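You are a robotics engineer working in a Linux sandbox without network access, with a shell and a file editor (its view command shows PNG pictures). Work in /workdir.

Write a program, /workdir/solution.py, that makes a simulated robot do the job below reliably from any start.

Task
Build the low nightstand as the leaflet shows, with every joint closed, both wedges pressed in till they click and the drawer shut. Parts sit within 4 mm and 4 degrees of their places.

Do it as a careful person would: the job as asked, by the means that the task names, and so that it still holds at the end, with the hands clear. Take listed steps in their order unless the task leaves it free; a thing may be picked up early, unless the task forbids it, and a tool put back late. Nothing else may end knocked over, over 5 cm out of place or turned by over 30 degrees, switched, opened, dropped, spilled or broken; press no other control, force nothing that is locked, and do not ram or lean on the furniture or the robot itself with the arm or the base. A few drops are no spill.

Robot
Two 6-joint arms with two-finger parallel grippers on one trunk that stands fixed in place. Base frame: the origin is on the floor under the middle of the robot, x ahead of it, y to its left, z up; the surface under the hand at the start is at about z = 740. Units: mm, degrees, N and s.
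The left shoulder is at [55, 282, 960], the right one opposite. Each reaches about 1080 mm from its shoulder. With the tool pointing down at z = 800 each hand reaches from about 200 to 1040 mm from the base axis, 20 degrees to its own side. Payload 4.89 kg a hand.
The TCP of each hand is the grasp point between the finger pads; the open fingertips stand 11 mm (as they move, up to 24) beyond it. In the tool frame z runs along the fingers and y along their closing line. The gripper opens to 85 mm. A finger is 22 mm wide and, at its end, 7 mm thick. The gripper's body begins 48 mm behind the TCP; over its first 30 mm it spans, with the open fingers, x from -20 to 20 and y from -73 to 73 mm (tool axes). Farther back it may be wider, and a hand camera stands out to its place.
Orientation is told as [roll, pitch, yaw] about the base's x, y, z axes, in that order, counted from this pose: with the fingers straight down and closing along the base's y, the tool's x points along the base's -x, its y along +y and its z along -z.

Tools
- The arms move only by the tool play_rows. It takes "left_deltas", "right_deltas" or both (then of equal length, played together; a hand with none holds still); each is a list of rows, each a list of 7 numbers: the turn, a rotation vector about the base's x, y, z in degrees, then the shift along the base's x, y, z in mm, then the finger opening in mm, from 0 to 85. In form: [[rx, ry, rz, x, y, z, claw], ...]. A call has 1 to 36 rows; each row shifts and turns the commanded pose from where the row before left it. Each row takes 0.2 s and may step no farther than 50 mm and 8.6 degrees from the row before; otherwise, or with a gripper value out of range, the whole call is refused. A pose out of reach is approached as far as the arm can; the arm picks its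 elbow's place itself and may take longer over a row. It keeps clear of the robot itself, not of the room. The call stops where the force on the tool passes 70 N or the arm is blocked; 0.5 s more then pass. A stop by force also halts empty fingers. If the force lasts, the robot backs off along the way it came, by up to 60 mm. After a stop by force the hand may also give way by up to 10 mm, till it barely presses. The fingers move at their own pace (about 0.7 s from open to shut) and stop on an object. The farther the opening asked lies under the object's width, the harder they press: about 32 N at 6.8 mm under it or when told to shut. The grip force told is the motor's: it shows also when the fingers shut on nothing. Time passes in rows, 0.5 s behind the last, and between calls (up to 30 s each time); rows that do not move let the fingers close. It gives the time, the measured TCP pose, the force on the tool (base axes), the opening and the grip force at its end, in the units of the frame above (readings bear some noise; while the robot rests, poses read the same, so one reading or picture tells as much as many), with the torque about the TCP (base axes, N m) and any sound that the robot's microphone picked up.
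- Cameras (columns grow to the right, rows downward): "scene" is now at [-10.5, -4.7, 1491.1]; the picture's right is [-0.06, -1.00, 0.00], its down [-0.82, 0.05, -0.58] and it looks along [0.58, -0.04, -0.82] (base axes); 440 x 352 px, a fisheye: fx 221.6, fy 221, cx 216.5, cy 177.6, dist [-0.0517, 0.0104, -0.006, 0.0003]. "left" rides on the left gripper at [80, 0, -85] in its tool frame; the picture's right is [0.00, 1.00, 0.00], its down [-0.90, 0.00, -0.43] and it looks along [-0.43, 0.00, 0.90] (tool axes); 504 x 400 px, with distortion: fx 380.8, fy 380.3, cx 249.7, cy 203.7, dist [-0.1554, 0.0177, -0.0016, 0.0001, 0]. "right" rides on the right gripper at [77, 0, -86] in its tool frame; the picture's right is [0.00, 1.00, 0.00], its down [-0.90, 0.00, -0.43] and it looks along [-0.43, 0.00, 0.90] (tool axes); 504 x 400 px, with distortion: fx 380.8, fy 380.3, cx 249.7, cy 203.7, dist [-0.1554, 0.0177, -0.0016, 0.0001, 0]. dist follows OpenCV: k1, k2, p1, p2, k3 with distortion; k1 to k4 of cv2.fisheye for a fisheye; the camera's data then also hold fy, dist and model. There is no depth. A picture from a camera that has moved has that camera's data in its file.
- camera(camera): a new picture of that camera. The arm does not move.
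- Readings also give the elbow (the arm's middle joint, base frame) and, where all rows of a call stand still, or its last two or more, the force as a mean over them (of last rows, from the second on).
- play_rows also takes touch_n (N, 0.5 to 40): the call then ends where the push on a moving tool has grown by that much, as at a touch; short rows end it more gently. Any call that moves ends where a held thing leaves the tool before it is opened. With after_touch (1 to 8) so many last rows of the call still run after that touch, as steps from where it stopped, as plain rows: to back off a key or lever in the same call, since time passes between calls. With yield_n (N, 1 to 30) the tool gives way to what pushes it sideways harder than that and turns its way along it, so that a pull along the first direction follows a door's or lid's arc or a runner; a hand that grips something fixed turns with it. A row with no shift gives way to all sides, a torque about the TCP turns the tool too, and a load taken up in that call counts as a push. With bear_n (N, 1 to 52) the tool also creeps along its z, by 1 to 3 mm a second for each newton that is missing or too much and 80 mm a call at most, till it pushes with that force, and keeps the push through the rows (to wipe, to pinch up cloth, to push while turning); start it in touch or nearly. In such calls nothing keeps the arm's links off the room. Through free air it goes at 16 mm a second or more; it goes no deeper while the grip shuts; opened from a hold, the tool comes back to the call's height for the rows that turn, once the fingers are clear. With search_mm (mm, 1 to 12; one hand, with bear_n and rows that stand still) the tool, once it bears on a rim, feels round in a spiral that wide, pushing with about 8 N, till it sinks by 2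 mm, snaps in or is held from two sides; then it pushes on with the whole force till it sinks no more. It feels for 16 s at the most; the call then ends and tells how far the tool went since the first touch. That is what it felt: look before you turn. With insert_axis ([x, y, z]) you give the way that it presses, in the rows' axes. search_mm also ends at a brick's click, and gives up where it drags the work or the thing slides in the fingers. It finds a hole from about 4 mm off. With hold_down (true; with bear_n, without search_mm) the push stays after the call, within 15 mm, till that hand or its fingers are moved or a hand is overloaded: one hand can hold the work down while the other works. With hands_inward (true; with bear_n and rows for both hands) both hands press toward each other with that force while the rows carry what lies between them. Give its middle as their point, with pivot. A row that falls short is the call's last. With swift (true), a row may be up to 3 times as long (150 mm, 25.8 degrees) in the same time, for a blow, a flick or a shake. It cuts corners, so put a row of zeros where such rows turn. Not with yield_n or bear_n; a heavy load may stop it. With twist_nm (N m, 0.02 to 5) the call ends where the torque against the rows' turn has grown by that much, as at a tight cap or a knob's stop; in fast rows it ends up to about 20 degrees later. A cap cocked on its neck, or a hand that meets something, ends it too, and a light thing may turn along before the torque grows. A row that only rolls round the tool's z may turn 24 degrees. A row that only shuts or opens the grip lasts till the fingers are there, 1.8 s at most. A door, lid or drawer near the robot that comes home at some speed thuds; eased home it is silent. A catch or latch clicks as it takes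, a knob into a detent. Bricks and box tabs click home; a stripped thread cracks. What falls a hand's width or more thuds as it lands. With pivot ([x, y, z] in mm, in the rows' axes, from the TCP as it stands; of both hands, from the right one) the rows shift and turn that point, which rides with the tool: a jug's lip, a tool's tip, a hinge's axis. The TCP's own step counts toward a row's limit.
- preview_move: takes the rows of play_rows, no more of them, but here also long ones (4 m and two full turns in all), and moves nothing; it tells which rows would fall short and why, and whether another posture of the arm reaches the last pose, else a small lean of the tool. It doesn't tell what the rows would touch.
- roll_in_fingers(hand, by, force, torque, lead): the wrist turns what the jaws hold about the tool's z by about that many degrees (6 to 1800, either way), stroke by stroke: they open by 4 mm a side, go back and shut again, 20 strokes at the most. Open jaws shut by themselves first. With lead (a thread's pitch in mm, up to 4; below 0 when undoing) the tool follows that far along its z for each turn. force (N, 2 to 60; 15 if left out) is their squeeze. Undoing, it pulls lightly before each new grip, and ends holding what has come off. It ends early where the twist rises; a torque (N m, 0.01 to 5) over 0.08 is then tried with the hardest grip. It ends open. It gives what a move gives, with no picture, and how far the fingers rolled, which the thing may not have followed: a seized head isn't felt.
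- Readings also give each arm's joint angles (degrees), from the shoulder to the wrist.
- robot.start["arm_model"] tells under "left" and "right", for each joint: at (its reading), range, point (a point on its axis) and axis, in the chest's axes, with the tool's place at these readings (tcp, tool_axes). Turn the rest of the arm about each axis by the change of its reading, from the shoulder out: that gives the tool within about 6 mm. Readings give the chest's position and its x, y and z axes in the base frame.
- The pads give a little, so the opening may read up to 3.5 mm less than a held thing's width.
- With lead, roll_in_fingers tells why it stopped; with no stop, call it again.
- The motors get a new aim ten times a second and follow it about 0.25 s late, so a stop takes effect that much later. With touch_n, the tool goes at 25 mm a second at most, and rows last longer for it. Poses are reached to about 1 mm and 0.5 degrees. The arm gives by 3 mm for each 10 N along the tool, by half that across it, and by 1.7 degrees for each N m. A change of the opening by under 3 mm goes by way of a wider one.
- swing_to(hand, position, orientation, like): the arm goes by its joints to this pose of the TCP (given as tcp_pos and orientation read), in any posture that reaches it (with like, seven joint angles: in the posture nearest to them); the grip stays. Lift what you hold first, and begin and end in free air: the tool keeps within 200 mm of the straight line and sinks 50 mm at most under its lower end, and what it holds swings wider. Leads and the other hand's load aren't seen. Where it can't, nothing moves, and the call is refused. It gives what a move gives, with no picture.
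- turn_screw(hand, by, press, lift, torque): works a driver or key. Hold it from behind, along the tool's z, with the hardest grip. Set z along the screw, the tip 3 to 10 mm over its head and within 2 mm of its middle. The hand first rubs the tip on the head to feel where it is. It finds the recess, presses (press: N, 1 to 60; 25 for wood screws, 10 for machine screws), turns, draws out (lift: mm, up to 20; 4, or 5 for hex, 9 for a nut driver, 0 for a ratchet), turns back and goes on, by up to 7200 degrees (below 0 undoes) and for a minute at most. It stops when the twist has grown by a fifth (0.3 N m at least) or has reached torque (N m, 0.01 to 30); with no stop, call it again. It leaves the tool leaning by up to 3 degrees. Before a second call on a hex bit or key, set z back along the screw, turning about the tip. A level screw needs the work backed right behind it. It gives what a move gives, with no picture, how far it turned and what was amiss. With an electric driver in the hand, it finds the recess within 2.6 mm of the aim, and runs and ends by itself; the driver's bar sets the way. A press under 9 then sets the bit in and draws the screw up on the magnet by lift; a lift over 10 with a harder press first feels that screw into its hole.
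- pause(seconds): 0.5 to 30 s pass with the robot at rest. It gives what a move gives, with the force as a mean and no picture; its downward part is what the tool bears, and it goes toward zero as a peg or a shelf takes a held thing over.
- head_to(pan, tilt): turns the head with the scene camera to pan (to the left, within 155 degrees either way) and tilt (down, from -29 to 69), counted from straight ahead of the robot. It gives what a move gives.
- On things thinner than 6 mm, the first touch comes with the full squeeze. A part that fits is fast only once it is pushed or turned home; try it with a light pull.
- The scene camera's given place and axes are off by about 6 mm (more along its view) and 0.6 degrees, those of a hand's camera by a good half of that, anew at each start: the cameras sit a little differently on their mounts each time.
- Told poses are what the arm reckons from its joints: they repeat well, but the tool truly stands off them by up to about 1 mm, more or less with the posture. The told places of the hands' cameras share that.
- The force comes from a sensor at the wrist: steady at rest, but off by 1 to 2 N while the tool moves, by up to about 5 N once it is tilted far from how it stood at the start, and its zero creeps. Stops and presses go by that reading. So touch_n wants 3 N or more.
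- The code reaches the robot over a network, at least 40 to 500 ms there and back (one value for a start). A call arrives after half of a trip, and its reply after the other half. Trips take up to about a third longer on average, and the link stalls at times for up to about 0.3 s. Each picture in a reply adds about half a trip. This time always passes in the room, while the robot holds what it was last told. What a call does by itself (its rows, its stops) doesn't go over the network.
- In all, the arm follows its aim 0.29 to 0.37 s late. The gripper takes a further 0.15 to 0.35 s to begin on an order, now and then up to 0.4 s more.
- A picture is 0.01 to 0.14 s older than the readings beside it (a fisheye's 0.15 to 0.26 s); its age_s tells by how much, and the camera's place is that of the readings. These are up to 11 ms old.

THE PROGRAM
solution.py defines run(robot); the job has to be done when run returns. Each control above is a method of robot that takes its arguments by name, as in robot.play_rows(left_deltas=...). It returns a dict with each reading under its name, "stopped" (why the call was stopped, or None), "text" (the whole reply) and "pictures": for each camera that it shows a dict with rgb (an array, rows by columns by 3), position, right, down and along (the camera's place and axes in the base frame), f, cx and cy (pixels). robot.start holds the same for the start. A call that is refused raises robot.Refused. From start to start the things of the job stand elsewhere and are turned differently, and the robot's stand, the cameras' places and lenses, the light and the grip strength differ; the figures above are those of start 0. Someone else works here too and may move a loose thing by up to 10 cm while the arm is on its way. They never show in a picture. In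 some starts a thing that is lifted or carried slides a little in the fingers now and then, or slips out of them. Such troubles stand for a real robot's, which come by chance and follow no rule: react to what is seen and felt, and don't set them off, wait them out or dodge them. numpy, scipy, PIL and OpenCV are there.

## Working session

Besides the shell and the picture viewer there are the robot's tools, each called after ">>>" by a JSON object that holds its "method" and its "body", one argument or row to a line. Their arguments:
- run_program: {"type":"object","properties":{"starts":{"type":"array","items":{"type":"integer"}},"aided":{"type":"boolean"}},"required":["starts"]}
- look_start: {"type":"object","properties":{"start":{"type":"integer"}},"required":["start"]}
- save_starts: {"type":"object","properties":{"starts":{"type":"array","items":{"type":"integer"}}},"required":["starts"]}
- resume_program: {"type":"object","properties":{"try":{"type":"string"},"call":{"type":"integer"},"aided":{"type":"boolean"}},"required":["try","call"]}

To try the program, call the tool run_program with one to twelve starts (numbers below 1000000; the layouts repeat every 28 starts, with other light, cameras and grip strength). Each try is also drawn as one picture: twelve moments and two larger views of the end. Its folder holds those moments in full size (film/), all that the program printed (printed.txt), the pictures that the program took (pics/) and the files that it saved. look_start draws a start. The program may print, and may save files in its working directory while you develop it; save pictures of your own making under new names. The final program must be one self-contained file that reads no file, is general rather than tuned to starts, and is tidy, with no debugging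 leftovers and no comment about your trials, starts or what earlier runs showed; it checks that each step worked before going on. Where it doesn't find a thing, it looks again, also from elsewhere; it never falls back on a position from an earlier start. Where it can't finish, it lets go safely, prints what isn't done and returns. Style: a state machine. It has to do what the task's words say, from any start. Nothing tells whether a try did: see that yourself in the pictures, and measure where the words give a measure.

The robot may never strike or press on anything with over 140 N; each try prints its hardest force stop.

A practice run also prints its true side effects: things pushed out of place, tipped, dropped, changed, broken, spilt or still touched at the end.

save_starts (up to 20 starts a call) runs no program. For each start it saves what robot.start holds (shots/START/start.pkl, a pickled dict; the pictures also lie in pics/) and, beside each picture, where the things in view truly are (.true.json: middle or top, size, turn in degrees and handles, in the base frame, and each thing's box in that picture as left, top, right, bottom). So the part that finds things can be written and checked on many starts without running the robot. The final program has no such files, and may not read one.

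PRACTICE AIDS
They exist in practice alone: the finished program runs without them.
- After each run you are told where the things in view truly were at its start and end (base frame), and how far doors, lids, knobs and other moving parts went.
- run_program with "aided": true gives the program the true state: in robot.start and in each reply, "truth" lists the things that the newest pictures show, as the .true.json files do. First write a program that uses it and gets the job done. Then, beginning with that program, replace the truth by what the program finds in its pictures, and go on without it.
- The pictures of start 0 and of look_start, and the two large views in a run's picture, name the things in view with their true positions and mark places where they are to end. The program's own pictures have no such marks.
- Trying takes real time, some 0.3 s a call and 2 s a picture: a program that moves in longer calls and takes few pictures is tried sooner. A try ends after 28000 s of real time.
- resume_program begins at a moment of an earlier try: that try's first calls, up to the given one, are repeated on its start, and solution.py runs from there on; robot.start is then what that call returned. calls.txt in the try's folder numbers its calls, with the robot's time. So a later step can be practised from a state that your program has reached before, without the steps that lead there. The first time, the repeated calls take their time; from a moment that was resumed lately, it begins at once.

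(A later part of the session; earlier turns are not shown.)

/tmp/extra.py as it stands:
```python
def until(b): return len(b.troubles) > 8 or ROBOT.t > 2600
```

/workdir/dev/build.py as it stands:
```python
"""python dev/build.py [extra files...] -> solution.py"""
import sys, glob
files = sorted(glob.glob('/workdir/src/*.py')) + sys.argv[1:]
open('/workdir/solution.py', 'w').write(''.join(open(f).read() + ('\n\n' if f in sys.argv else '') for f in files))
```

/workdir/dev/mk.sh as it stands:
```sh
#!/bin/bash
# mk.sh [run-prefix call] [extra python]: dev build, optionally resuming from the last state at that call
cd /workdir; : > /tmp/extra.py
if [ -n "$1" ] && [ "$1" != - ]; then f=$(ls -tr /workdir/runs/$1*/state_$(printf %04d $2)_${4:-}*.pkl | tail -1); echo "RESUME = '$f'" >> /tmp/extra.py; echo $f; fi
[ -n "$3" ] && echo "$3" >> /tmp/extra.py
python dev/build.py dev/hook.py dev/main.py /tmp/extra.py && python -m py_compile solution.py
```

```bash
cd /workdir; ls runs/039_start1/state_047* runs/039_start1/state_046*; cat dev/main.py; sed -n 749,762p runs/039_start1/log.txt | cut -c1-220; bash dev/mk.sh 039_start1/ 476 "" FIND
```

```text
runs/039_start1/state_0462_CHECK.pkl
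runs/039_start1/state_0468_CHOOSE.pkl
runs/039_start1/state_0476_FIND.pkl
import os
os.makedirs('ov', exist_ok=True)
def draw(v, things, all_things, sc=2, span=2):
    im = cv2.resize(np.ascontiguousarray(v.rgb[:, :, ::-1]), None, fx=sc, fy=sc, interpolation=cv2.INTER_CUBIC)
    for t in things:
        m = EdgeMatch(v, t, all_things, span)
        for p, o, w in zip(m.pixels, m.offsets, m.weights):
            c = (255, 0, 0) if w < .2 else (0, 255, 0) if abs(o) < .7 else (0, 0, 255)
            cv2.circle(im, tuple(np.round(((p + .5) * sc - .5) * 16).astype(int)), 16, c, -1, cv2.LINE_AA, 4)
    return np.ascontiguousarray(im[::-1, ::-1])
def rel(a, b):
    d = inv(a) @ b
    return np.r_[d[:3, 3], turn_vector(d[:3, :3])].round(1)
def truth_of(thing):
    ts = [t for t in (ROBOT.truth or []) if thing.name.split()[-1] in t['name']]
    if not ts: return ''
    t = min(ts, key=lambda t: norm(np.array(t['centre']) - thing.middle))
    return f"mine-true {(thing.middle - t['centre']).round(1).tolist()} tilt {t['tilt']}"
_refit = refit
def refit(views, thing, spread, things, guesses=(), enough=1.0):
    before, pivot = thing.pose, pivot_of(thing)
    out = _refit(views, thing, spread, things, guesses, enough)
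    log('   FIT', thing.name, len(views), 'n=%d share=%.2f' % out, 'moved', rel(pivot, thing.pose @ inv(before) @ pivot), truth_of(thing))
    cv2.imwrite(f'ov/{ROBOT.n:04d}_{thing.name.split()[-1]}.jpg', np.hstack([draw(v, [thing], things) for v in views[-2:]]))
    return out
_confirm_all = confirm_all
def confirm_all(views, spreads):
    before = {t: (t.pose, pivot_of(t)) for t in spreads}; things = views[0].hand.bench.things
    try: _confirm_all(views, spreads)
    finally:
        for t, (p, v) in before.items():
            log('   ALL', t.name, len(views), 'n=%d share=%.2f' % support(views, [t], things), 'moved', rel(v, t.pose @ inv(p) @ v), truth_of(t))
        log('   view errors', [v.own_error.round(1).tolist()[:3] for v in views])
        cv2.imwrite(f'ov/{ROBOT.n:04d}_all.jpg', np.hstack([draw(v, list(spreads), things) for v in views]))
_look_into = look_into
def look_into(q, *a):
    d = q.doubt(); t0 = time.process_time(); views = _look_into(q, *a); log('   doubt %.2f -> %.2f with %d views, %.1fs' % (d, q.doubt(), len(views), time.process_time() - t0)); return views
_glide = Hand.glide
def glide(self, *a, **k):
    _glide(self, *a, **k)
    f = sys._getframe(1)
    if f.f_code.co_name == 'align': log('      align', f.f_locals['self'].error(self.load, f.f_locals['by']).round(2).tolist())
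Hand.glide = glide
_advance = Builder.advance
def advance(self):
    if self.state.name != 'PLAN':
        g = self.grasps
        if self.state.name not in ('PICK_UP', 'HAND_OVER'): self.grasps = None
        tr = self.troubles
        if self.state.name != 'RECOVER': self.troubles = [(s, Trouble(str(t))) for s, t in tr]
        if self.state.name not in ('PICK_UP', 'HAND_OVER', 'RECOVER'): save_state(ROBOT, self, self.state.name)
        self.grasps = g; self.troubles = tr
    s = self.state; t0 = time.process_time(); miss = list(self.missing)
    if s.name not in ('CHOOSE', 'PLAN', 'RECOVER'): log('##', ROBOT.n, s.name, self.joint and self.joint.name, 't=%.0f' % ROBOT.t)
    _advance(self)
    if self.state.name == 'RECOVER': log('!! TROUBLE', ROBOT.n, s.name, self.troubles[-1][1])
    if s.name == 'FIND' and miss and self.state.name != 'RECOVER': t = miss[0]; log('   FOUND', t.name, t.middle.round(), truth_of(t), '%.1fs' % (time.process_time() - t0))
    if s.name == 'SURVEY': log([h.mount_error for h in self.bench.hands], [(t.name, t.middle.round().tolist()) for t in self.bench.things])
    if s.name == 'CHECK' and self.joint.part: log('   CHECKED', self.joint.name, self.state.name, self.joint.error(self.joint.part).round(1).tolist(), rel(self.joint.seat, self.joint.part.local))
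    if s.name == 'TOW': log('   TOWED', pose_text(self.bench.base.pose))
    if s.name == 'PLAN' and self.state.name == 'SLIDE': log('   STEP SLIDE', self.step.part.name, self.step.by.round(), self.step.tool[:3, 2], '%.1fs' % (time.process_time() - t0))
    if s.name == 'PLAN' and self.state.name != 'RECOVER' and self.step is not None and hasattr(self.step, 'hold'):
        g = self.grasps; i = self.step.hold[1]
        log('   STEP', self.state.name, 'hand', self.step.hold[0], 'w', g.widths[i], 'cover %.2f' % g.covers[i], g.poses[i][:3, 3].round(), g.poses[i][:3, 2], 'station', None if self.step.station is None else place(self.step.station, self.part.shape.centroid).round(), self.step.taken, '%.1fs' % (time.process_time() - t0))
Builder.advance = advance
def run(robot):
    global ROBOT
    ROBOT = Proxy(robot)
    if RESUME:
        builder = load_state(ROBOT, RESUME)
        if 'left_tcp_pos' in robot.start:
            for h in builder.bench.hands: h.read(robot.start)
        patch(builder)
    else: builder = Builder(ROBOT)
    try:
        while builder.state is not State.END and not until(builder): builder.advance()
        after(builder)
    except Exception:
        log(traceback.format_exc()[-700:]); print('CRASH')
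    print('calls', ROBOT.n, 't', ROBOT.t, 'made', sum(j.closed for j in builder.joints))
RESUME = None
def patch(builder): upgrade(builder)
def until(builder): return False
def after(builder): pass
## 468 PICK_UP left wedge t=1382
469 t=1391.8  Rx17 d=[79.0, 359.9, -297.3] c=32 -> [752.6, -38.1, 847.7] [0.1, -29.8, -89.1] F[0.0, -2.0, -1.2] M[0.17, 0.05, 0.0] w=32.4 g=0.0 
470 t=1391.8 camera{'camera': 'right'} 
   FIT wedge 1 n=34 share=0.93 moved [ 0.3 -1.1  0.   0.   0.  -0.4] mine-true [0.6, -1.8, 0.0] tilt 0
471 t=1395.7 {'touch_n': 12} Rx9 d=[0.8, -34.6, -56.4] c=32 -> [754.1, -72.7, 791.4] [0.0, -29.7, -89.6] F[0.0, -1.5, -0.6] M[0.14, 0.07, -0.01] w=32.4 g=0.1 
472 t=1397.4  Rx1 d=[0.0, 0.0, 0.0] c=0 -> [753.7, -72.7, 791.4] [-0.1, -29.7, -89.5] F[-1.6, -0.9, -1.2] M[0.02, 0.16, -0.04] w=6.0 g=38.1 
473 t=1399.3  Rx5 d=[0.0, 0.0, 40.0] c=0 -> [753.9, -72.8, 831.7] [0.0, -29.7, -89.6] F[0.0, -1.1, -1.4] M[0.03, 0.06, -0.02] w=6.0 g=37.8 
!! INJECT 473 ('left wedge', 'PICK_UP', 1.0) [754. -82. 805.]
474 t=1401.0  Rx2 d=[0.0, 0.0, 0.0] c=16 -> [753.9, -72.8, 831.7] [0.0, -29.7, -89.6] F[0.2, -1.1, -1.3] M[0.06, 0.08, -0.03] w=16.1 g=0.1 
475 t=1402.8  Rx1 d=[0.0, 0.0, 0.0] c=0 -> [753.9, -72.8, 831.7] [0.0, -29.7, -89.6] F[0.3, -1.2, -1.1] M[0.08, 0.09, -0.04] w=0.0 g=32.3 
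!! TROUBLE 475 PICK_UP the wedge slipped out of the right hand
476 t=1405.5 {'touch_n': 25} Rx6 d=[-0.2, 22.3, 39.1] c=0 -> [753.6, -50.5, 870.4] [0.0, -29.7, -89.6] F[0.2, -1.3, -1.5] M[0.06, 0.07, -0.03] w=0.0 g=32.6 
## 476 FIND left wedge t=1406
477 t=1412.1  Rx26 d=[-273.8, -548.4, 259.1] c=0 -> [480.3, -598.9, 1130.1] [0.2, -0.6, 0.0] F[0.8, -0.9, -0.7] M[0.11, 0.13, -0.04] w=0.0 g=32.2 
ls: cannot access '/workdir/runs/039_start1/*/state_0476_FIND*.pkl': No such file or directory
```

```bash
cd /workdir; : > /tmp/extra.py; echo "RESUME = '/workdir/runs/039_start1/state_0476_FIND.pkl'" >> /tmp/extra.py; python dev/build.py dev/hook.py dev/main.py /tmp/extra.py && python -m py_compile solution.py; tail -3 solution.py
```

```text
RESUME = '/workdir/runs/039_start1/state_0476_FIND.pkl'
```

>>> {"method": "resume_program", "body": {
  "try": "039_start1",
  "call": 476,
  "aided": true
}}

```text
start 1: the program ran to its end; ended at 1969 s after 185 calls; force stops 0; side effects: none; picture: runs/040_start1/film.png
truly, at the start (base frame, mm): nightstand base middle [962.0, -100.0, 759.0], turned -89.0 degrees; grooved post middle [910.0, -301.0, 755.0], turned -92.0 degrees; left side arm middle [780.0, -553.0, 765.0], turned 154.0 degrees; grooved post middle [917.0, -397.0, 755.0], turned -90.0 degrees; right side arm middle [944.0, -587.0, 765.0], turned 34.0 degrees; back board middle [900.0, 97.0, 791.0], turned 0.0 degrees; back board middle [900.0, 147.0, 791.0], turned 0.0 degrees; back board middle [900.0, 197.0, 791.0], turned 0.0 degrees; lugged top panel middle [900.0, 247.0, 861.0], turned 0.0 degrees; oak-fronted drawer box middle [897.0, 423.0, 790.0], turned -176.0 degrees; walnut wedge middle [753.0, -80.0, 765.0], turned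 -90.0 degrees; walnut wedge middle [753.0, -140.0, 765.0], turned -90.0 degrees
truly, at the end (base frame, mm): nightstand base middle [815.0, -311.0, 759.0], turned -176.0 degrees; grooved post middle [690.0, -429.0, 910.0], turned 4.0 degrees; left side arm middle [940.0, -307.0, 1020.0], turned -175.0 degrees; grooved post middle [956.0, -408.0, 910.0], turned -176.0 degrees; right side arm middle [691.0, -326.0, 1020.0], turned -176.0 degrees; back board middle [824.0, -420.0, 823.0], turned -176.0 degrees; back board middle [824.0, -419.0, 913.0], turned 4.0 degrees; lugged top panel middle [816.0, -317.0, 1053.0], turned 4.0 degrees; oak-fronted drawer box middle [813.0, -289.0, 1023.0], turned -176.0 degrees; walnut wedge middle [956.0, -406.0, 1079.0], turned 3.0 degrees; walnut wedge middle [690.0, -426.0, 1079.0], turned 4.0 degrees
The nightstand is built.
calls 661 t 1969.4 made 11
```

```bash
cd /workdir; python dev/build.py; python -m py_compile solution.py; grep -n "^## \|^!!\|FOUND" runs/040_start1/log.txt | head -40; uptime; ps aux --sort=-%cpu | head -5
```

```text
1:## 476 FIND left wedge t=0
23:   FOUND wedge [755. -85. 768.] mine-true [0.4, -0.3, -0.1] tilt 58 10.8s
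24:## 495 FIND left wedge t=1459
26:## 495 PICK_UP left wedge t=1459
40:## 503 SET_DOWN left wedge t=1488
53:## 512 PICK_UP left wedge t=1515
69:## 522 JOIN left wedge t=1543
96:## 537 CHECK left wedge t=1586
114:## 543 PRESS left wedge t=1602
122:## 549 CHECK left wedge t=1622
139:## 555 PICK_UP right wedge t=1634
154:## 564 JOIN right wedge t=1664
174:## 576 CHECK right wedge t=1701
189:## 581 PRESS right wedge t=1714
197:## 587 CHECK right wedge t=1735
213:## 594 PICK_UP top panel t=1757
228:## 603 JOIN top panel t=1780
250:## 615 CHECK top panel t=1821
265:## 619 PICK_UP drawer t=1833
279:## 627 JOIN drawer t=1858
307:## 642 CHECK drawer t=1908
320:## 647 PRESS drawer t=1915
329:## 654 CHECK drawer t=1942
343:## 660 LEAVE drawer t=1957
 06:20:22 up 21:32,  0 users,  load average: 0.67, 0.26, 0.15
USER       PID %CPU %MEM    VSZ   RSS TTY      STAT START   TIME COMMAND
root        51  0.4  0.0      0     0 ?        S    Dec23   5:55 [kswapd0]
root         1  0.4  0.3  67648 15156 ?        S<Ll Dec23   5:44 /process_api --firecracker-init --addr 0.0.0.0:2024 --max-ws-buffer-size 32768 --block-local-connections --log-vsock-port 5002 --control-vsock-port 5001 --listen-vsock-port 2024 --tcp-readiness-only --auth-required
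root      3890  0.2  0.0      0     0 ?        I    05:59   0:02 [kdamond.0]
```

```bash
cd /workdir; ls -l --time-style=full-iso runs/040_start1/state_* runs/040_start1/log.txt runs/040_start1/solution.py runs/040_start1/film.png | awk '{print $7,$9}' | sort | sed -n '1,6p;$p'; ls -l --time-style=full-iso runs/040_start1/ov | awk '{print $7,$9}' | sort | sed -n '2,4p;$p'; ls -l --time-style=full-iso runs/040_start1/pics | awk '{print $7,$9}' | sort | sed -n '2,4p;$p'; for r in runs/038_start*; do echo $r $(ls -l --time-style=full-iso $r/ov | awk '{print $7}' | sort | sed -n '2p;$p' | cut -c1-8); done; for r in runs/039_start*; do echo $r $(ls -l --time-style=full-iso $r/ov | awk '{print $7}' | sort | sed -n '2p;$p' | cut -c1-8); done; free -m; df -h /workdir | tail -1
```

```text
00:00:00.000000000 runs/040_start1/film.png
05:20:51.556324179 runs/040_start1/solution.py
05:59:12.119015362 runs/040_start1/state_0476_FIND.pkl
06:00:51.995010877 runs/040_start1/state_0495_FIND.pkl
06:00:52.011010876 runs/040_start1/state_0495_CHOOSE.pkl
06:01:45.791008461 runs/040_start1/state_0503_SET_DOWN.pkl
06:17:33.019824121 runs/040_start1/log.txt
05:59:50.339013646 0484_wedge.jpg
06:01:19.755056153 0497_wedge.jpg
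06:01:31.821607045 0501_wedge.jpg
06:17:17.842966603 0660_all.jpg
00:00:00.000000000 535_left.json
00:00:00.000000000 535_left.png
00:00:00.000000000 538_right.json
00:00:00.000000000 722_right.png
runs/038_start15 01:24:11 02:05:03
runs/038_start16 01:24:56 02:06:17
runs/038_start17 01:22:34 02:00:33
runs/038_start18 01:22:54 02:09:34
runs/038_start19 01:25:01 02:07:46
runs/038_start30 01:25:01 02:08:13
runs/038_start31 01:24:16 02:05:01
runs/038_start33 01:24:28 02:04:29
runs/038_start36 01:23:23 03:16:04
runs/038_start37 01:24:20 02:09:41
runs/038_start39 01:23:00 02:05:28
runs/038_start42 01:25:04 02:06:52
runs/039_start0 03:39:24 04:38:30
runs/039_start1 03:40:16 04:38:57
runs/039_start10 03:41:22 04:44:08
runs/039_start11 03:39:57 04:35:57
runs/039_start2 03:41:08 04:45:23
runs/039_start3 03:41:01 04:42:52
runs/039_start4 03:41:06 04:03:33
runs/039_start5 03:40:48 04:14:55
runs/039_start6 03:41:18 03:49:14
runs/039_start7 03:41:13 03:56:59
runs/039_start8 03:40:06 04:40:58
runs/039_start9 03:41:16 04:35:59
               total        used        free      shared  buff/cache   available
Mem:            3984         403        2848          13         983        3581
Swap:              0           0           0
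/dev/vda        252G   21G   61G  26% /
```

>>> {"method": "run_program", "body": {
  "starts": [20,21,22,23,24,25,26,27,43,44,45,46],
  "aided": false
}}

```text
start 20: the program ran to its end; ended at 1448 s after 532 calls; force stops 0; side effects: none; picture: runs/041_start20/film.png
truly, at the start (base frame, mm): nightstand base middle [928.0, -109.0, 759.0], turned -87.0 degrees; grooved post middle [895.0, -306.0, 755.0], turned -91.0 degrees; left side arm middle [783.0, -589.0, 765.0], turned 150.0 degrees; grooved post middle [938.0, -380.0, 755.0], turned -89.0 degrees; right side arm middle [968.0, -589.0, 765.0], turned 7.0 degrees; back board middle [900.0, 97.0, 791.0], turned 0.0 degrees; back board middle [900.0, 147.0, 791.0], turned 0.0 degrees; back board middle [900.0, 197.0, 791.0], turned 0.0 degrees; lugged top panel middle [900.0, 247.0, 861.0], turned 0.0 degrees; oak-fronted drawer box middle [910.0, 401.0, 790.0], turned -175.0 degrees; walnut wedge middle [753.0, -80.0, 765.0], turned -90.0 degrees; walnut wedge middle [753.0, -140.0, 765.0], turned -90.0 degrees
truly, at the end (base frame, mm): nightstand base middle [817.0, -311.0, 759.0], turned -175.0 degrees; grooved post middle [693.0, -429.0, 910.0], turned 5.0 degrees; left side arm middle [942.0, -306.0, 1020.0], turned -175.0 degrees; grooved post middle [959.0, -408.0, 910.0], turned -175.0 degrees; right side arm middle [694.0, -326.0, 1020.0], turned -176.0 degrees; back board middle [827.0, -420.0, 823.0], turned -175.0 degrees; back board middle [827.0, -419.0, 913.0], turned -175.0 degrees; lugged top panel middle [818.0, -317.0, 1053.0], turned 5.0 degrees; oak-fronted drawer box middle [815.0, -289.0, 1023.0], turned -175.0 degrees; walnut wedge middle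 [958.0, -405.0, 1079.0], turned 5.0 degrees; walnut wedge middle [693.0, -427.0, 1079.0], turned 5.0 degrees
The nightstand is built.

start 21: the program ran to its end; ended at 1539 s after 532 calls; force stops 0; side effects: none; picture: runs/041_start21/film.png
truly, at the start (base frame, mm): nightstand base middle [918.0, -107.0, 759.0], turned -89.0 degrees; grooved post middle [934.0, -310.0, 755.0], turned -95.0 degrees; left side arm middle [786.0, -595.0, 765.0], turned 157.0 degrees; grooved post middle [895.0, -428.0, 755.0], turned -93.0 degrees; right side arm middle [984.0, -594.0, 765.0], turned 25.0 degrees; back board middle [900.0, 97.0, 791.0], turned 0.0 degrees; back board middle [900.0, 147.0, 791.0], turned 0.0 degrees; back board middle [900.0, 197.0, 791.0], turned 0.0 degrees; lugged top panel middle [900.0, 247.0, 861.0], turned 0.0 degrees; oak-fronted drawer box middle [891.0, 414.0, 790.0], turned 174.0 degrees; walnut wedge middle [753.0, -80.0, 765.0], turned -90.0 degrees; walnut wedge middle [753.0, -140.0, 765.0], turned -90.0 degrees
truly, at the end (base frame, mm): nightstand base middle [813.0, -309.0, 759.0], turned -176.0 degrees; grooved post middle [688.0, -427.0, 910.0], turned 4.0 degrees; left side arm middle [938.0, -305.0, 1020.0], turned -176.0 degrees; grooved post middle [954.0, -407.0, 910.0], turned -176.0 degrees; right side arm middle [689.0, -324.0, 1020.0], turned -176.0 degrees; back board middle [822.0, -418.0, 823.0], turned -176.0 degrees; back board middle [822.0, -417.0, 913.0], turned -176.0 degrees; back board middle [821.0, -415.0, 1002.0], turned 4.0 degrees; lugged top panel middle [813.0, -315.0, 1053.0], turned 4.0 degrees; oak-fronted drawer box middle [812.0, -287.0, 1023.0], turned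 -176.0 degrees
PICK_UP: the right hand was stopped: stopped in row 9 (right hand): the force on the tool changed by as much as was asked; the commanded pose now lies on the row's line, as far along as the tool got
The nightstand is built.

start 22: the program ran to its end; ended at 1497 s after 530 calls; force stops 0; side effects: none; picture: runs/041_start22/film.png
truly, at the start (base frame, mm): nightstand base middle [945.0, -119.0, 759.0], turned -94.0 degrees; grooved post middle [920.0, -313.0, 755.0], turned -91.0 degrees; left side arm middle [768.0, -584.0, 765.0], turned 157.0 degrees; grooved post middle [953.0, -404.0, 755.0], turned -96.0 degrees; right side arm middle [962.0, -588.0, 765.0], turned 6.0 degrees; back board middle [900.0, 97.0, 791.0], turned 0.0 degrees; back board middle [900.0, 147.0, 791.0], turned 0.0 degrees; back board middle [900.0, 197.0, 791.0], turned 0.0 degrees; lugged top panel middle [900.0, 247.0, 861.0], turned 0.0 degrees; oak-fronted drawer box middle [867.0, 410.0, 790.0], turned -176.0 degrees; walnut wedge middle [753.0, -80.0, 765.0], turned -90.0 degrees; walnut wedge middle [753.0, -140.0, 765.0], turned -90.0 degrees
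truly, at the end (base frame, mm): nightstand base middle [814.0, -309.0, 759.0], turned -174.0 degrees; grooved post middle [692.0, -429.0, 910.0], turned 6.0 degrees; left side arm middle [939.0, -302.0, 1020.0], turned -174.0 degrees; grooved post middle [957.0, -403.0, 910.0], turned -174.0 degrees; right side arm middle [690.0, -326.0, 1020.0], turned -175.0 degrees; back board middle [825.0, -418.0, 823.0], turned -174.0 degrees; back board middle [825.0, -416.0, 913.0], turned -174.0 degrees; lugged top panel middle [814.0, -314.0, 1053.0], turned 6.0 degrees; oak-fronted drawer box middle [811.0, -287.0, 1023.0], turned -174.0 degrees; walnut wedge middle [957.0, -401.0, 1079.0], turned 6.0 degrees; walnut wedge middle [692.0, -427.0, 1079.0], turned 5.0 degrees
The nightstand is built.

start 23: the program ran to its end; ended at 1611 s after 554 calls; force stops 0; side effects: none; picture: runs/041_start23/film.png
truly, at the start (base frame, mm): nightstand base middle [931.0, -109.0, 759.0], turned -90.0 degrees; grooved post middle [917.0, -319.0, 755.0], turned -87.0 degrees; left side arm middle [794.0, -592.0, 765.0], turned 151.0 degrees; grooved post middle [905.0, -385.0, 755.0], turned -92.0 degrees; right side arm middle [974.0, -553.0, 765.0], turned 3.0 degrees; back board middle [900.0, 97.0, 791.0], turned 0.0 degrees; back board middle [900.0, 147.0, 791.0], turned 0.0 degrees; back board middle [900.0, 197.0, 791.0], turned 0.0 degrees; lugged top panel middle [900.0, 247.0, 861.0], turned 0.0 degrees; oak-fronted drawer box middle [976.0, 403.0, 790.0], turned 179.0 degrees; walnut wedge middle [753.0, -80.0, 765.0], turned -90.0 degrees; walnut wedge middle [753.0, -140.0, 765.0], turned -90.0 degrees
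truly, at the end (base frame, mm): nightstand base middle [815.0, -312.0, 759.0], turned -174.0 degrees; grooved post middle [693.0, -432.0, 910.0], turned 6.0 degrees; left side arm middle [940.0, -305.0, 1020.0], turned -174.0 degrees; grooved post middle [958.0, -406.0, 910.0], turned -174.0 degrees; right side arm middle [691.0, -329.0, 1020.0], turned -175.0 degrees; back board middle [826.0, -420.0, 823.0], turned -174.0 degrees; back board middle [825.0, -419.0, 913.0], turned -174.0 degrees; lugged top panel middle [815.0, -317.0, 1053.0], turned 6.0 degrees; oak-fronted drawer box middle [813.0, -290.0, 1023.0], turned -174.0 degrees; walnut wedge middle [958.0, -403.0, 1079.0], turned 6.0 degrees; walnut wedge middle [692.0, -429.0, 1079.0], turned 6.0 degrees
SLIDE: the right side arm is not where it was
HAND_OVER: the post slipped out of the right hand
The nightstand is built.

start 24: the program ran to its end; ended at 1432 s after 520 calls; force stops 0; side effects: none; picture: runs/041_start24/film.png
truly, at the start (base frame, mm): nightstand base middle [938.0, -103.0, 759.0], turned -88.0 degrees; grooved post middle [892.0, -311.0, 755.0], turned -92.0 degrees; left side arm middle [784.0, -571.0, 765.0], turned 156.0 degrees; grooved post middle [888.0, -379.0, 755.0], turned -94.0 degrees; right side arm middle [964.0, -563.0, 765.0], turned 41.0 degrees; back board middle [900.0, 97.0, 791.0], turned 0.0 degrees; back board middle [900.0, 147.0, 791.0], turned 0.0 degrees; back board middle [900.0, 197.0, 791.0], turned 0.0 degrees; lugged top panel middle [900.0, 247.0, 861.0], turned 0.0 degrees; oak-fronted drawer box middle [872.0, 398.0, 790.0], turned 179.0 degrees; walnut wedge middle [753.0, -80.0, 765.0], turned -90.0 degrees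; walnut wedge middle [753.0, -140.0, 765.0], turned -90.0 degrees
truly, at the end (base frame, mm): nightstand base middle [817.0, -313.0, 759.0], turned -176.0 degrees; grooved post middle [692.0, -430.0, 910.0], turned 4.0 degrees; left side arm middle [943.0, -310.0, 1020.0], turned -176.0 degrees; grooved post middle [958.0, -412.0, 910.0], turned -176.0 degrees; right side arm middle [693.0, -327.0, 1020.0], turned -176.0 degrees; back board middle [826.0, -422.0, 823.0], turned -176.0 degrees; back board middle [825.0, -421.0, 913.0], turned -176.0 degrees; back board middle [826.0, -420.0, 1002.0], turned 4.0 degrees; lugged top panel middle [818.0, -319.0, 1053.0], turned 4.0 degrees; oak-fronted drawer box middle [817.0, -291.0, 1023.0], turned -176.0 degrees
The nightstand is built.

start 25: the program ran to its end; ended at 1733 s after 622 calls; force stops 1, the hardest at 70 N; side effects: none; picture: runs/041_start25/film.png
truly, at the start (base frame, mm): nightstand base middle [923.0, -115.0, 759.0], turned -91.0 degrees; grooved post middle [893.0, -318.0, 755.0], turned -87.0 degrees; left side arm middle [798.0, -573.0, 765.0], turned 151.0 degrees; grooved post middle [945.0, -389.0, 755.0], turned -89.0 degrees; right side arm middle [1045.0, -575.0, 765.0], turned 45.0 degrees; back board middle [900.0, 97.0, 791.0], turned 0.0 degrees; back board middle [900.0, 147.0, 791.0], turned 0.0 degrees; back board middle [900.0, 197.0, 791.0], turned 0.0 degrees; lugged top panel middle [900.0, 247.0, 861.0], turned 0.0 degrees; oak-fronted drawer box middle [892.0, 407.0, 790.0], turned -174.0 degrees; walnut wedge middle [753.0, -80.0, 765.0], turned -90.0 degrees; walnut wedge middle [753.0, -140.0, 765.0], turned -90.0 degrees
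truly, at the end (base frame, mm): nightstand base middle [815.0, -310.0, 759.0], turned -175.0 degrees; grooved post middle [691.0, -428.0, 910.0], turned 5.0 degrees; left side arm middle [940.0, -305.0, 1020.0], turned -175.0 degrees; grooved post middle [956.0, -406.0, 910.0], turned -175.0 degrees; right side arm middle [691.0, -325.0, 1020.0], turned -175.0 degrees; back board middle [824.0, -418.0, 823.0], turned 5.0 degrees; back board middle [824.0, -417.0, 913.0], turned -175.0 degrees; lugged top panel middle [815.0, -315.0, 1053.0], turned 5.0 degrees; oak-fronted drawer box middle [812.0, -288.0, 1023.0], turned -175.0 degrees; walnut wedge middle [956.0, -403.0, 1079.0], turned 5.0 degrees; walnut wedge middle [690.0, -425.0, 1079.0], turned 4.0 degrees
JOIN: the back board slipped out of the right hand
SLIDE: the back board is not where it was
SLIDE: the back board is not where it was
SLIDE: the back board is not where it was
PICK_UP: the back board is not where it was
The nightstand is built.

start 26: the program ran to its end; ended at 1531 s after 560 calls; force stops 0; side effects: none; picture: runs/041_start26/film.png
truly, at the start (base frame, mm): nightstand base middle [949.0, -111.0, 759.0], turned -88.0 degrees; grooved post middle [922.0, -315.0, 755.0], turned -89.0 degrees; left side arm middle [817.0, -568.0, 765.0], turned 152.0 degrees; grooved post middle [963.0, -373.0, 755.0], turned -91.0 degrees; right side arm middle [949.0, -580.0, 765.0], turned 24.0 degrees; back board middle [900.0, 97.0, 791.0], turned 0.0 degrees; back board middle [900.0, 147.0, 791.0], turned 0.0 degrees; back board middle [900.0, 197.0, 791.0], turned 0.0 degrees; lugged top panel middle [900.0, 247.0, 861.0], turned 0.0 degrees; oak-fronted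 drawer box middle [915.0, 410.0, 790.0], turned -179.0 degrees; walnut wedge middle [753.0, -80.0, 765.0], turned -90.0 degrees; walnut wedge middle [753.0, -140.0, 765.0], turned -90.0 degrees
truly, at the end (base frame, mm): nightstand base middle [810.0, -307.0, 759.0], turned -174.0 degrees; grooved post middle [689.0, -428.0, 910.0], turned 6.0 degrees; left side arm middle [935.0, -299.0, 1020.0], turned -174.0 degrees; grooved post middle [954.0, -400.0, 910.0], turned -174.0 degrees; right side arm middle [686.0, -325.0, 1020.0], turned -174.0 degrees; back board middle [822.0, -415.0, 823.0], turned -174.0 degrees; back board middle [822.0, -414.0, 913.0], turned -174.0 degrees; lugged top panel middle [811.0, -312.0, 1053.0], turned 6.0 degrees; oak-fronted drawer box middle [807.0, -285.0, 1023.0], turned -174.0 degrees; walnut wedge middle [953.0, -397.0, 1079.0], turned 6.0 degrees; walnut wedge middle [688.0, -425.0, 1079.0], turned 6.0 degrees
The nightstand is built.

start 27: the program ran to its end; ended at 1549 s after 513 calls; force stops 0; side effects: none; picture: runs/041_start27/film.png
truly, at the start (base frame, mm): nightstand base middle [923.0, -119.0, 759.0], turned -87.0 degrees; grooved post middle [894.0, -315.0, 755.0], turned -88.0 degrees; left side arm middle [787.0, -566.0, 765.0], turned 154.0 degrees; grooved post middle [896.0, -393.0, 755.0], turned -89.0 degrees; right side arm middle [1073.0, -568.0, 765.0], turned 39.0 degrees; back board middle [900.0, 97.0, 791.0], turned 0.0 degrees; back board middle [900.0, 147.0, 791.0], turned 0.0 degrees; back board middle [900.0, 197.0, 791.0], turned 0.0 degrees; lugged top panel middle [900.0, 247.0, 861.0], turned 0.0 degrees; oak-fronted drawer box middle [950.0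, 416.0, 790.0], turned 177.0 degrees; walnut wedge middle [753.0, -80.0, 765.0], turned -90.0 degrees; walnut wedge middle [753.0, -140.0, 765.0], turned -90.0 degrees
truly, at the end (base frame, mm): nightstand base middle [815.0, -310.0, 759.0], turned -175.0 degrees; grooved post middle [691.0, -428.0, 910.0], turned 5.0 degrees; left side arm middle [940.0, -306.0, 1020.0], turned -175.0 degrees; grooved post middle [956.0, -407.0, 910.0], turned -175.0 degrees; right side arm middle [691.0, -326.0, 1020.0], turned -176.0 degrees; back board middle [824.0, -419.0, 823.0], turned -175.0 degrees; back board middle [824.0, -418.0, 913.0], turned 5.0 degrees; back board middle [824.0, -416.0, 1002.0], turned 5.0 degrees; lugged top panel middle [815.0, -316.0, 1053.0], turned 4.0 degrees; oak-fronted drawer box middle [813.0, -288.0, 1023.0], turned -175.0 degrees
The nightstand is built.

start 43: the program ran to its end; ended at 1537 s after 515 calls; force stops 0; side effects: none; picture: runs/041_start43/film.png
truly, at the start (base frame, mm): nightstand base middle [925.0, -126.0, 759.0], turned -89.0 degrees; grooved post middle [892.0, -321.0, 755.0], turned -89.0 degrees; left side arm middle [789.0, -565.0, 765.0], turned 150.0 degrees; grooved post middle [909.0, -387.0, 755.0], turned -91.0 degrees; right side arm middle [972.0, -590.0, 765.0], turned 32.0 degrees; back board middle [900.0, 97.0, 791.0], turned 0.0 degrees; back board middle [900.0, 147.0, 791.0], turned 0.0 degrees; back board middle [900.0, 197.0, 791.0], turned 0.0 degrees; lugged top panel middle [900.0, 247.0, 861.0], turned 0.0 degrees; oak-fronted drawer box middle [895.0, 407.0, 790.0], turned 175.0 degrees; walnut wedge middle [753.0, -80.0, 765.0], turned -90.0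 degrees; walnut wedge middle [753.0, -140.0, 765.0], turned -90.0 degrees
truly, at the end (base frame, mm): nightstand base middle [814.0, -309.0, 759.0], turned -175.0 degrees; grooved post middle [691.0, -428.0, 910.0], turned 5.0 degrees; left side arm middle [939.0, -303.0, 1020.0], turned -175.0 degrees; right side arm middle [690.0, -326.0, 1020.0], turned -175.0 degrees; back board middle [825.0, -418.0, 823.0], turned -175.0 degrees; back board middle [824.0, -416.0, 913.0], turned -175.0 degrees; lugged top panel middle [815.0, -315.0, 1053.0], turned 5.0 degrees; oak-fronted drawer box middle [811.0, -287.0, 1023.0], turned -175.0 degrees; walnut wedge middle [956.0, -402.0, 1079.0], turned 5.0 degrees; walnut wedge middle [691.0, -426.0, 1079.0], turned 5.0 degrees
The nightstand is built.

start 44: the program ran to its end; ended at 1518 s after 540 calls; force stops 0; side effects: none; picture: runs/041_start44/film.png
truly, at the start (base frame, mm): nightstand base middle [915.0, -116.0, 759.0], turned -94.0 degrees; grooved post middle [895.0, -321.0, 755.0], turned -87.0 degrees; left side arm middle [786.0, -595.0, 765.0], turned 146.0 degrees; grooved post middle [891.0, -395.0, 755.0], turned -88.0 degrees; right side arm middle [1011.0, -559.0, 765.0], turned 38.0 degrees; back board middle [900.0, 97.0, 791.0], turned 0.0 degrees; back board middle [900.0, 147.0, 791.0], turned 0.0 degrees; back board middle [900.0, 197.0, 791.0], turned 0.0 degrees; lugged top panel middle [900.0, 247.0, 861.0], turned 0.0 degrees; oak-fronted drawer box middle [945.0, 397.0, 790.0], turned 176.0 degrees; walnut wedge middle [753.0, -80.0, 765.0], turned -90.0 degrees; walnut wedge middle [753.0, -140.0, 765.0], turned -90.0 degrees
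truly, at the end (base frame, mm): nightstand base middle [813.0, -310.0, 759.0], turned -175.0 degrees; grooved post middle [691.0, -430.0, 910.0], turned 5.0 degrees; left side arm middle [939.0, -304.0, 1020.0], turned -175.0 degrees; grooved post middle [956.0, -406.0, 910.0], turned -175.0 degrees; right side arm middle [690.0, -327.0, 1020.0], turned -175.0 degrees; back board middle [823.0, -419.0, 823.0], turned -175.0 degrees; back board middle [824.0, -418.0, 913.0], turned -175.0 degrees; lugged top panel middle [814.0, -316.0, 1053.0], turned 5.0 degrees; oak-fronted drawer box middle [813.0, -288.0, 1023.0], turned -175.0 degrees; walnut wedge middle [956.0, -403.0, 1079.0], turned 5.0 degrees; walnut wedge middle [690.0, -427.0, 1079.0], turned 6.0 degrees
The nightstand is built.

start 45: the program ran to its end; ended at 1510 s after 526 calls; force stops 0; side effects: none; picture: runs/041_start45/film.png
truly, at the start (base frame, mm): nightstand base middle [934.0, -126.0, 759.0], turned -91.0 degrees; grooved post middle [952.0, -324.0, 755.0], turned -89.0 degrees; left side arm middle [801.0, -551.0, 765.0], turned 140.0 degrees; grooved post middle [908.0, -384.0, 755.0], turned -89.0 degrees; right side arm middle [1077.0, -574.0, 765.0], turned 50.0 degrees; back board middle [900.0, 97.0, 791.0], turned 0.0 degrees; back board middle [900.0, 147.0, 791.0], turned 0.0 degrees; back board middle [900.0, 197.0, 791.0], turned 0.0 degrees; lugged top panel middle [900.0, 247.0, 861.0], turned 0.0 degrees; oak-fronted drawer box middle [899.0, 423.0, 790.0], turned 180.0 degrees; walnut wedge middle [753.0, -80.0, 765.0], turned -90.0 degrees; walnut wedge middle [753.0, -140.0, 765.0], turned -90.0 degrees
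truly, at the end (base frame, mm): nightstand base middle [813.0, -308.0, 759.0], turned -174.0 degrees; grooved post middle [692.0, -430.0, 910.0], turned 6.0 degrees; left side arm middle [938.0, -300.0, 1020.0], turned -174.0 degrees; grooved post middle [957.0, -400.0, 910.0], turned -174.0 degrees; right side arm middle [689.0, -327.0, 1020.0], turned -174.0 degrees; back board middle [825.0, -416.0, 823.0], turned -174.0 degrees; back board middle [825.0, -415.0, 913.0], turned -174.0 degrees; lugged top panel middle [813.0, -313.0, 1053.0], turned 6.0 degrees; oak-fronted drawer box middle [810.0, -286.0, 1023.0], turned -174.0 degrees; walnut wedge middle [956.0, -398.0, 1079.0], turned 6.0 degrees; walnut wedge middle [692.0, -427.0, 1079.0], turned 6.0 degrees
PICK_UP: the back board is not where it was
The nightstand is built.

start 46: the program ran to its end; ended at 1625 s after 572 calls; force stops 0; side effects: none; picture: runs/041_start46/film.png
truly, at the start (base frame, mm): nightstand base middle [923.0, -103.0, 759.0], turned -93.0 degrees; grooved post middle [946.0, -303.0, 755.0], turned -92.0 degrees; left side arm middle [800.0, -565.0, 765.0], turned 152.0 degrees; grooved post middle [956.0, -390.0, 755.0], turned -93.0 degrees; right side arm middle [1033.0, -560.0, 765.0], turned 48.0 degrees; back board middle [900.0, 97.0, 791.0], turned 0.0 degrees; back board middle [900.0, 147.0, 791.0], turned 0.0 degrees; back board middle [900.0, 197.0, 791.0], turned 0.0 degrees; lugged top panel middle [900.0, 247.0, 861.0], turned 0.0 degrees; oak-fronted drawer box middle [925.0, 415.0, 790.0], turned 177.0 degrees; walnut wedge middle [753.0, -80.0, 765.0], turned -90.0 degrees; walnut wedge middle [753.0, -140.0, 765.0], turned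 -90.0 degrees
truly, at the end (base frame, mm): nightstand base middle [814.0, -310.0, 759.0], turned -176.0 degrees; grooved post middle [689.0, -427.0, 910.0], turned 4.0 degrees; left side arm middle [939.0, -307.0, 1020.0], turned -176.0 degrees; grooved post middle [954.0, -408.0, 910.0], turned -176.0 degrees; right side arm middle [689.0, -325.0, 1020.0], turned -176.0 degrees; back board middle [822.0, -419.0, 823.0], turned -176.0 degrees; back board middle [822.0, -418.0, 913.0], turned -176.0 degrees; lugged top panel middle [814.0, -315.0, 1053.0], turned 4.0 degrees; oak-fronted drawer box middle [813.0, -288.0, 1023.0], turned -176.0 degrees; walnut wedge middle [954.0, -406.0, 1079.0], turned 4.0 degrees; walnut wedge middle [688.0, -425.0, 1079.0], turned 4.0 degrees
PICK_UP: the right hand was stopped: stopped in row 8 (right hand): the force on the tool changed by as much as was asked; the commanded pose now lies on the row's line, as far along as the tool got
The nightstand is built.
```

```bash
cd /workdir; cmp solution.py runs/041_start20/solution.py && echo same; ls runs/041_start21 runs/041_start21/film; tail -5 runs/041_start21/calls.txt; grep -c -i "snap\|click" runs/041_start*/calls.txt; cat runs/041_start25/printed.txt; grep -n -i "force\|stop" runs/041_start25/calls.txt | head; cat src/b_parts.py; cat src/e_bench.py
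```

```text
same
runs/041_start21:
calls.txt
film
film.png
pics
printed.txt
solution.py

runs/041_start21/film:
00_0s.png
01_37s.png
02_110s.png
03_158s.png
04_234s.png
05_342s.png
06_546s.png
07_765s.png
08_997s.png
09_1166s.png
10_1364s.png
11_1539s.png
528 1527.8 s play_rows
529 1527.8 s camera
530 1531.5 s play_rows
531 1531.6 s camera
532 1539.3 s play_rows
runs/041_start20/calls.txt:0
runs/041_start21/calls.txt:0
runs/041_start22/calls.txt:0
runs/041_start23/calls.txt:0
runs/041_start24/calls.txt:0
runs/041_start25/calls.txt:0
runs/041_start26/calls.txt:0
runs/041_start27/calls.txt:0
runs/041_start43/calls.txt:0
runs/041_start44/calls.txt:0
runs/041_start45/calls.txt:0
runs/041_start46/calls.txt:0
JOIN: the back board slipped out of the right hand
SLIDE: the back board is not where it was
SLIDE: the back board is not where it was
SLIDE: the back board is not where it was
PICK_UP: the back board is not where it was
The nightstand is built.


# ---------------------------------------------------------------------------
# The parts, each in the axes of the finished nightstand: x to its back, y to its left, z up
# ---------------------------------------------------------------------------
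BASE = Shape([(-125, 125, -150, 150, 0, 38)],
             [(102, 118, 123, 143, 3, 38), (102, 118, -143, -123, 3, 38), (-95, 125, -116, 116, 0, 16)])
POST = Shape([(-15, 15, -17, 17, 0, 270), (-8, 8, -10, 10, -34, 298)],
             [(-4.4, 4.4, 10, 17, 0, 270), (-2.3, 2.3, -10, 10, 282, 298)])
BOARD = Shape([(-4, 4, -122, 122, 0, 90)])
ARM_SOLIDS = [(-216, 15, -17, 17, 0, 28), (-216, -15.2, -17, -1, -80, 0), (-211, -20, -1, 27, -10, 0),
              (-215, -20, -1, 33, -80, -73), (-215, -20, -1, 17.5, -73, -60)]
ARM_CUTS = [(-8.2, 8.2, -10.3, 10.3, 0, 28), (-140, -60, 9, 17, 0, 28)]
RIGHT_ARM = Shape(ARM_SOLIDS, ARM_CUTS)
LEFT_ARM = Shape(mirrored(ARM_SOLIDS), mirrored(ARM_CUTS))
WEDGE = Tapered(6, 2.8, 19, 34)
PANEL = Shape([(-114.5, 114.5, -114.5, 114.5, 0, 14), (-37, 37, 114.5, 122.5, 0, 14), (-37, 37, -122.5, -114.5, 0, 14)])
DRAWER = Shape([(-18, 0, -150, 150, 0, 99.5), (0, 195, -112.8, 112.8, 0, 52)], [(0, 187, -104.5, 104.5, 5, 52)])
WEDGE_BLOCK = Shape([(-20, 20, -60, 60, 0, 20)])
PANEL_SLOT = 75.0
RACK = Shape([(-70, 70, -100, 100, 0, 27)],
             [(-70, 70, y - 4.5, y + 4.5, 6, 27) for y in (-75, -25, 25)]
             + [(-70, 70, PANEL_SLOT - 7.5, PANEL_SLOT + 7.5, 6, 27)])
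TABLE_Z = 740.0
TABLE = Shape([(690, 1400, -740, 553, TABLE_Z - 60, TABLE_Z)])
BACKDROP = Shape([(1175, 1400, -740, -100, TABLE_Z, 1150), (1350, 1400, -900, 900, TABLE_Z, 1800)])


class Thing:
    """Something on the table, or in a hand, or seated in the base (its carrier)."""

    def __init__(self, name, shape, pose):
        self.name, self.shape, self.local, self.carrier = name, shape, pose, None
        self.rested = None                   # where it lay before it was picked up
        self.clamped = self.held_width = 0   # the width between the faces that are gripped, and the opening read

    @property
    def pose(self):
        return self.local if self.carrier is None else self.carrier.pose @ self.local

    @pose.setter
    def pose(self, pose):
        self.local = pose if self.carrier is None else inv(self.carrier.pose) @ pose

    @property
    def middle(self):
        return place(self.pose, self.shape.middle)

    @property
    def corners(self):
        return place(self.pose, self.shape.corners)

    def strayed(self, pose):
        """How far the corner has moved that has moved most since the thing had this pose."""
        return norm(self.corners - place(pose, self.shape.corners), axis=1).max()

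    def pass_to(self, carrier):
        pose = self.pose
        self.carrier = carrier
        self.pose = pose


class Bench:
    """The robot's hands and what is known of the things before them."""

    def __init__(self, robot):
        self.robot = robot
        self.left, self.right = self.hands = Hand(self, "left"), Hand(self, "right")
        self.furniture = [Thing("table", TABLE, np.eye(4)), Thing("backdrop", BACKDROP, np.eye(4))]
        self.things, self.base = [], None
        self.attempt, self.failed = None, []   # (hand, pose) at the start of the latest piece of work, and of failed ones
        self.clicks = 0

    def call(self, control, **arguments):
        try:
            reply = getattr(self.robot, control)(**arguments)
        except self.robot.Refused as refusal:
            raise Trouble(f"{control} was refused: {refusal}") from refusal
        self.clicks += bool(re.search("heard.*(click|snap)", reply["text"]))
        if "left_tcp_pos" in reply:
            for hand in self.hands:
                hand.read(reply)
        return reply

    def solids(self, without=()):
        return Solids.joined([Solids.of(thing.shape, thing.pose)
                              for thing in self.furniture + self.things if thing not in without])

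    def loose(self, shape=None):
        """The parts that are not yet built in."""
        return [thing for thing in self.things if thing.shape not in (BASE, RACK, WEDGE_BLOCK)
                and thing.carrier is not self.base and shape in (None, thing.shape)]
```

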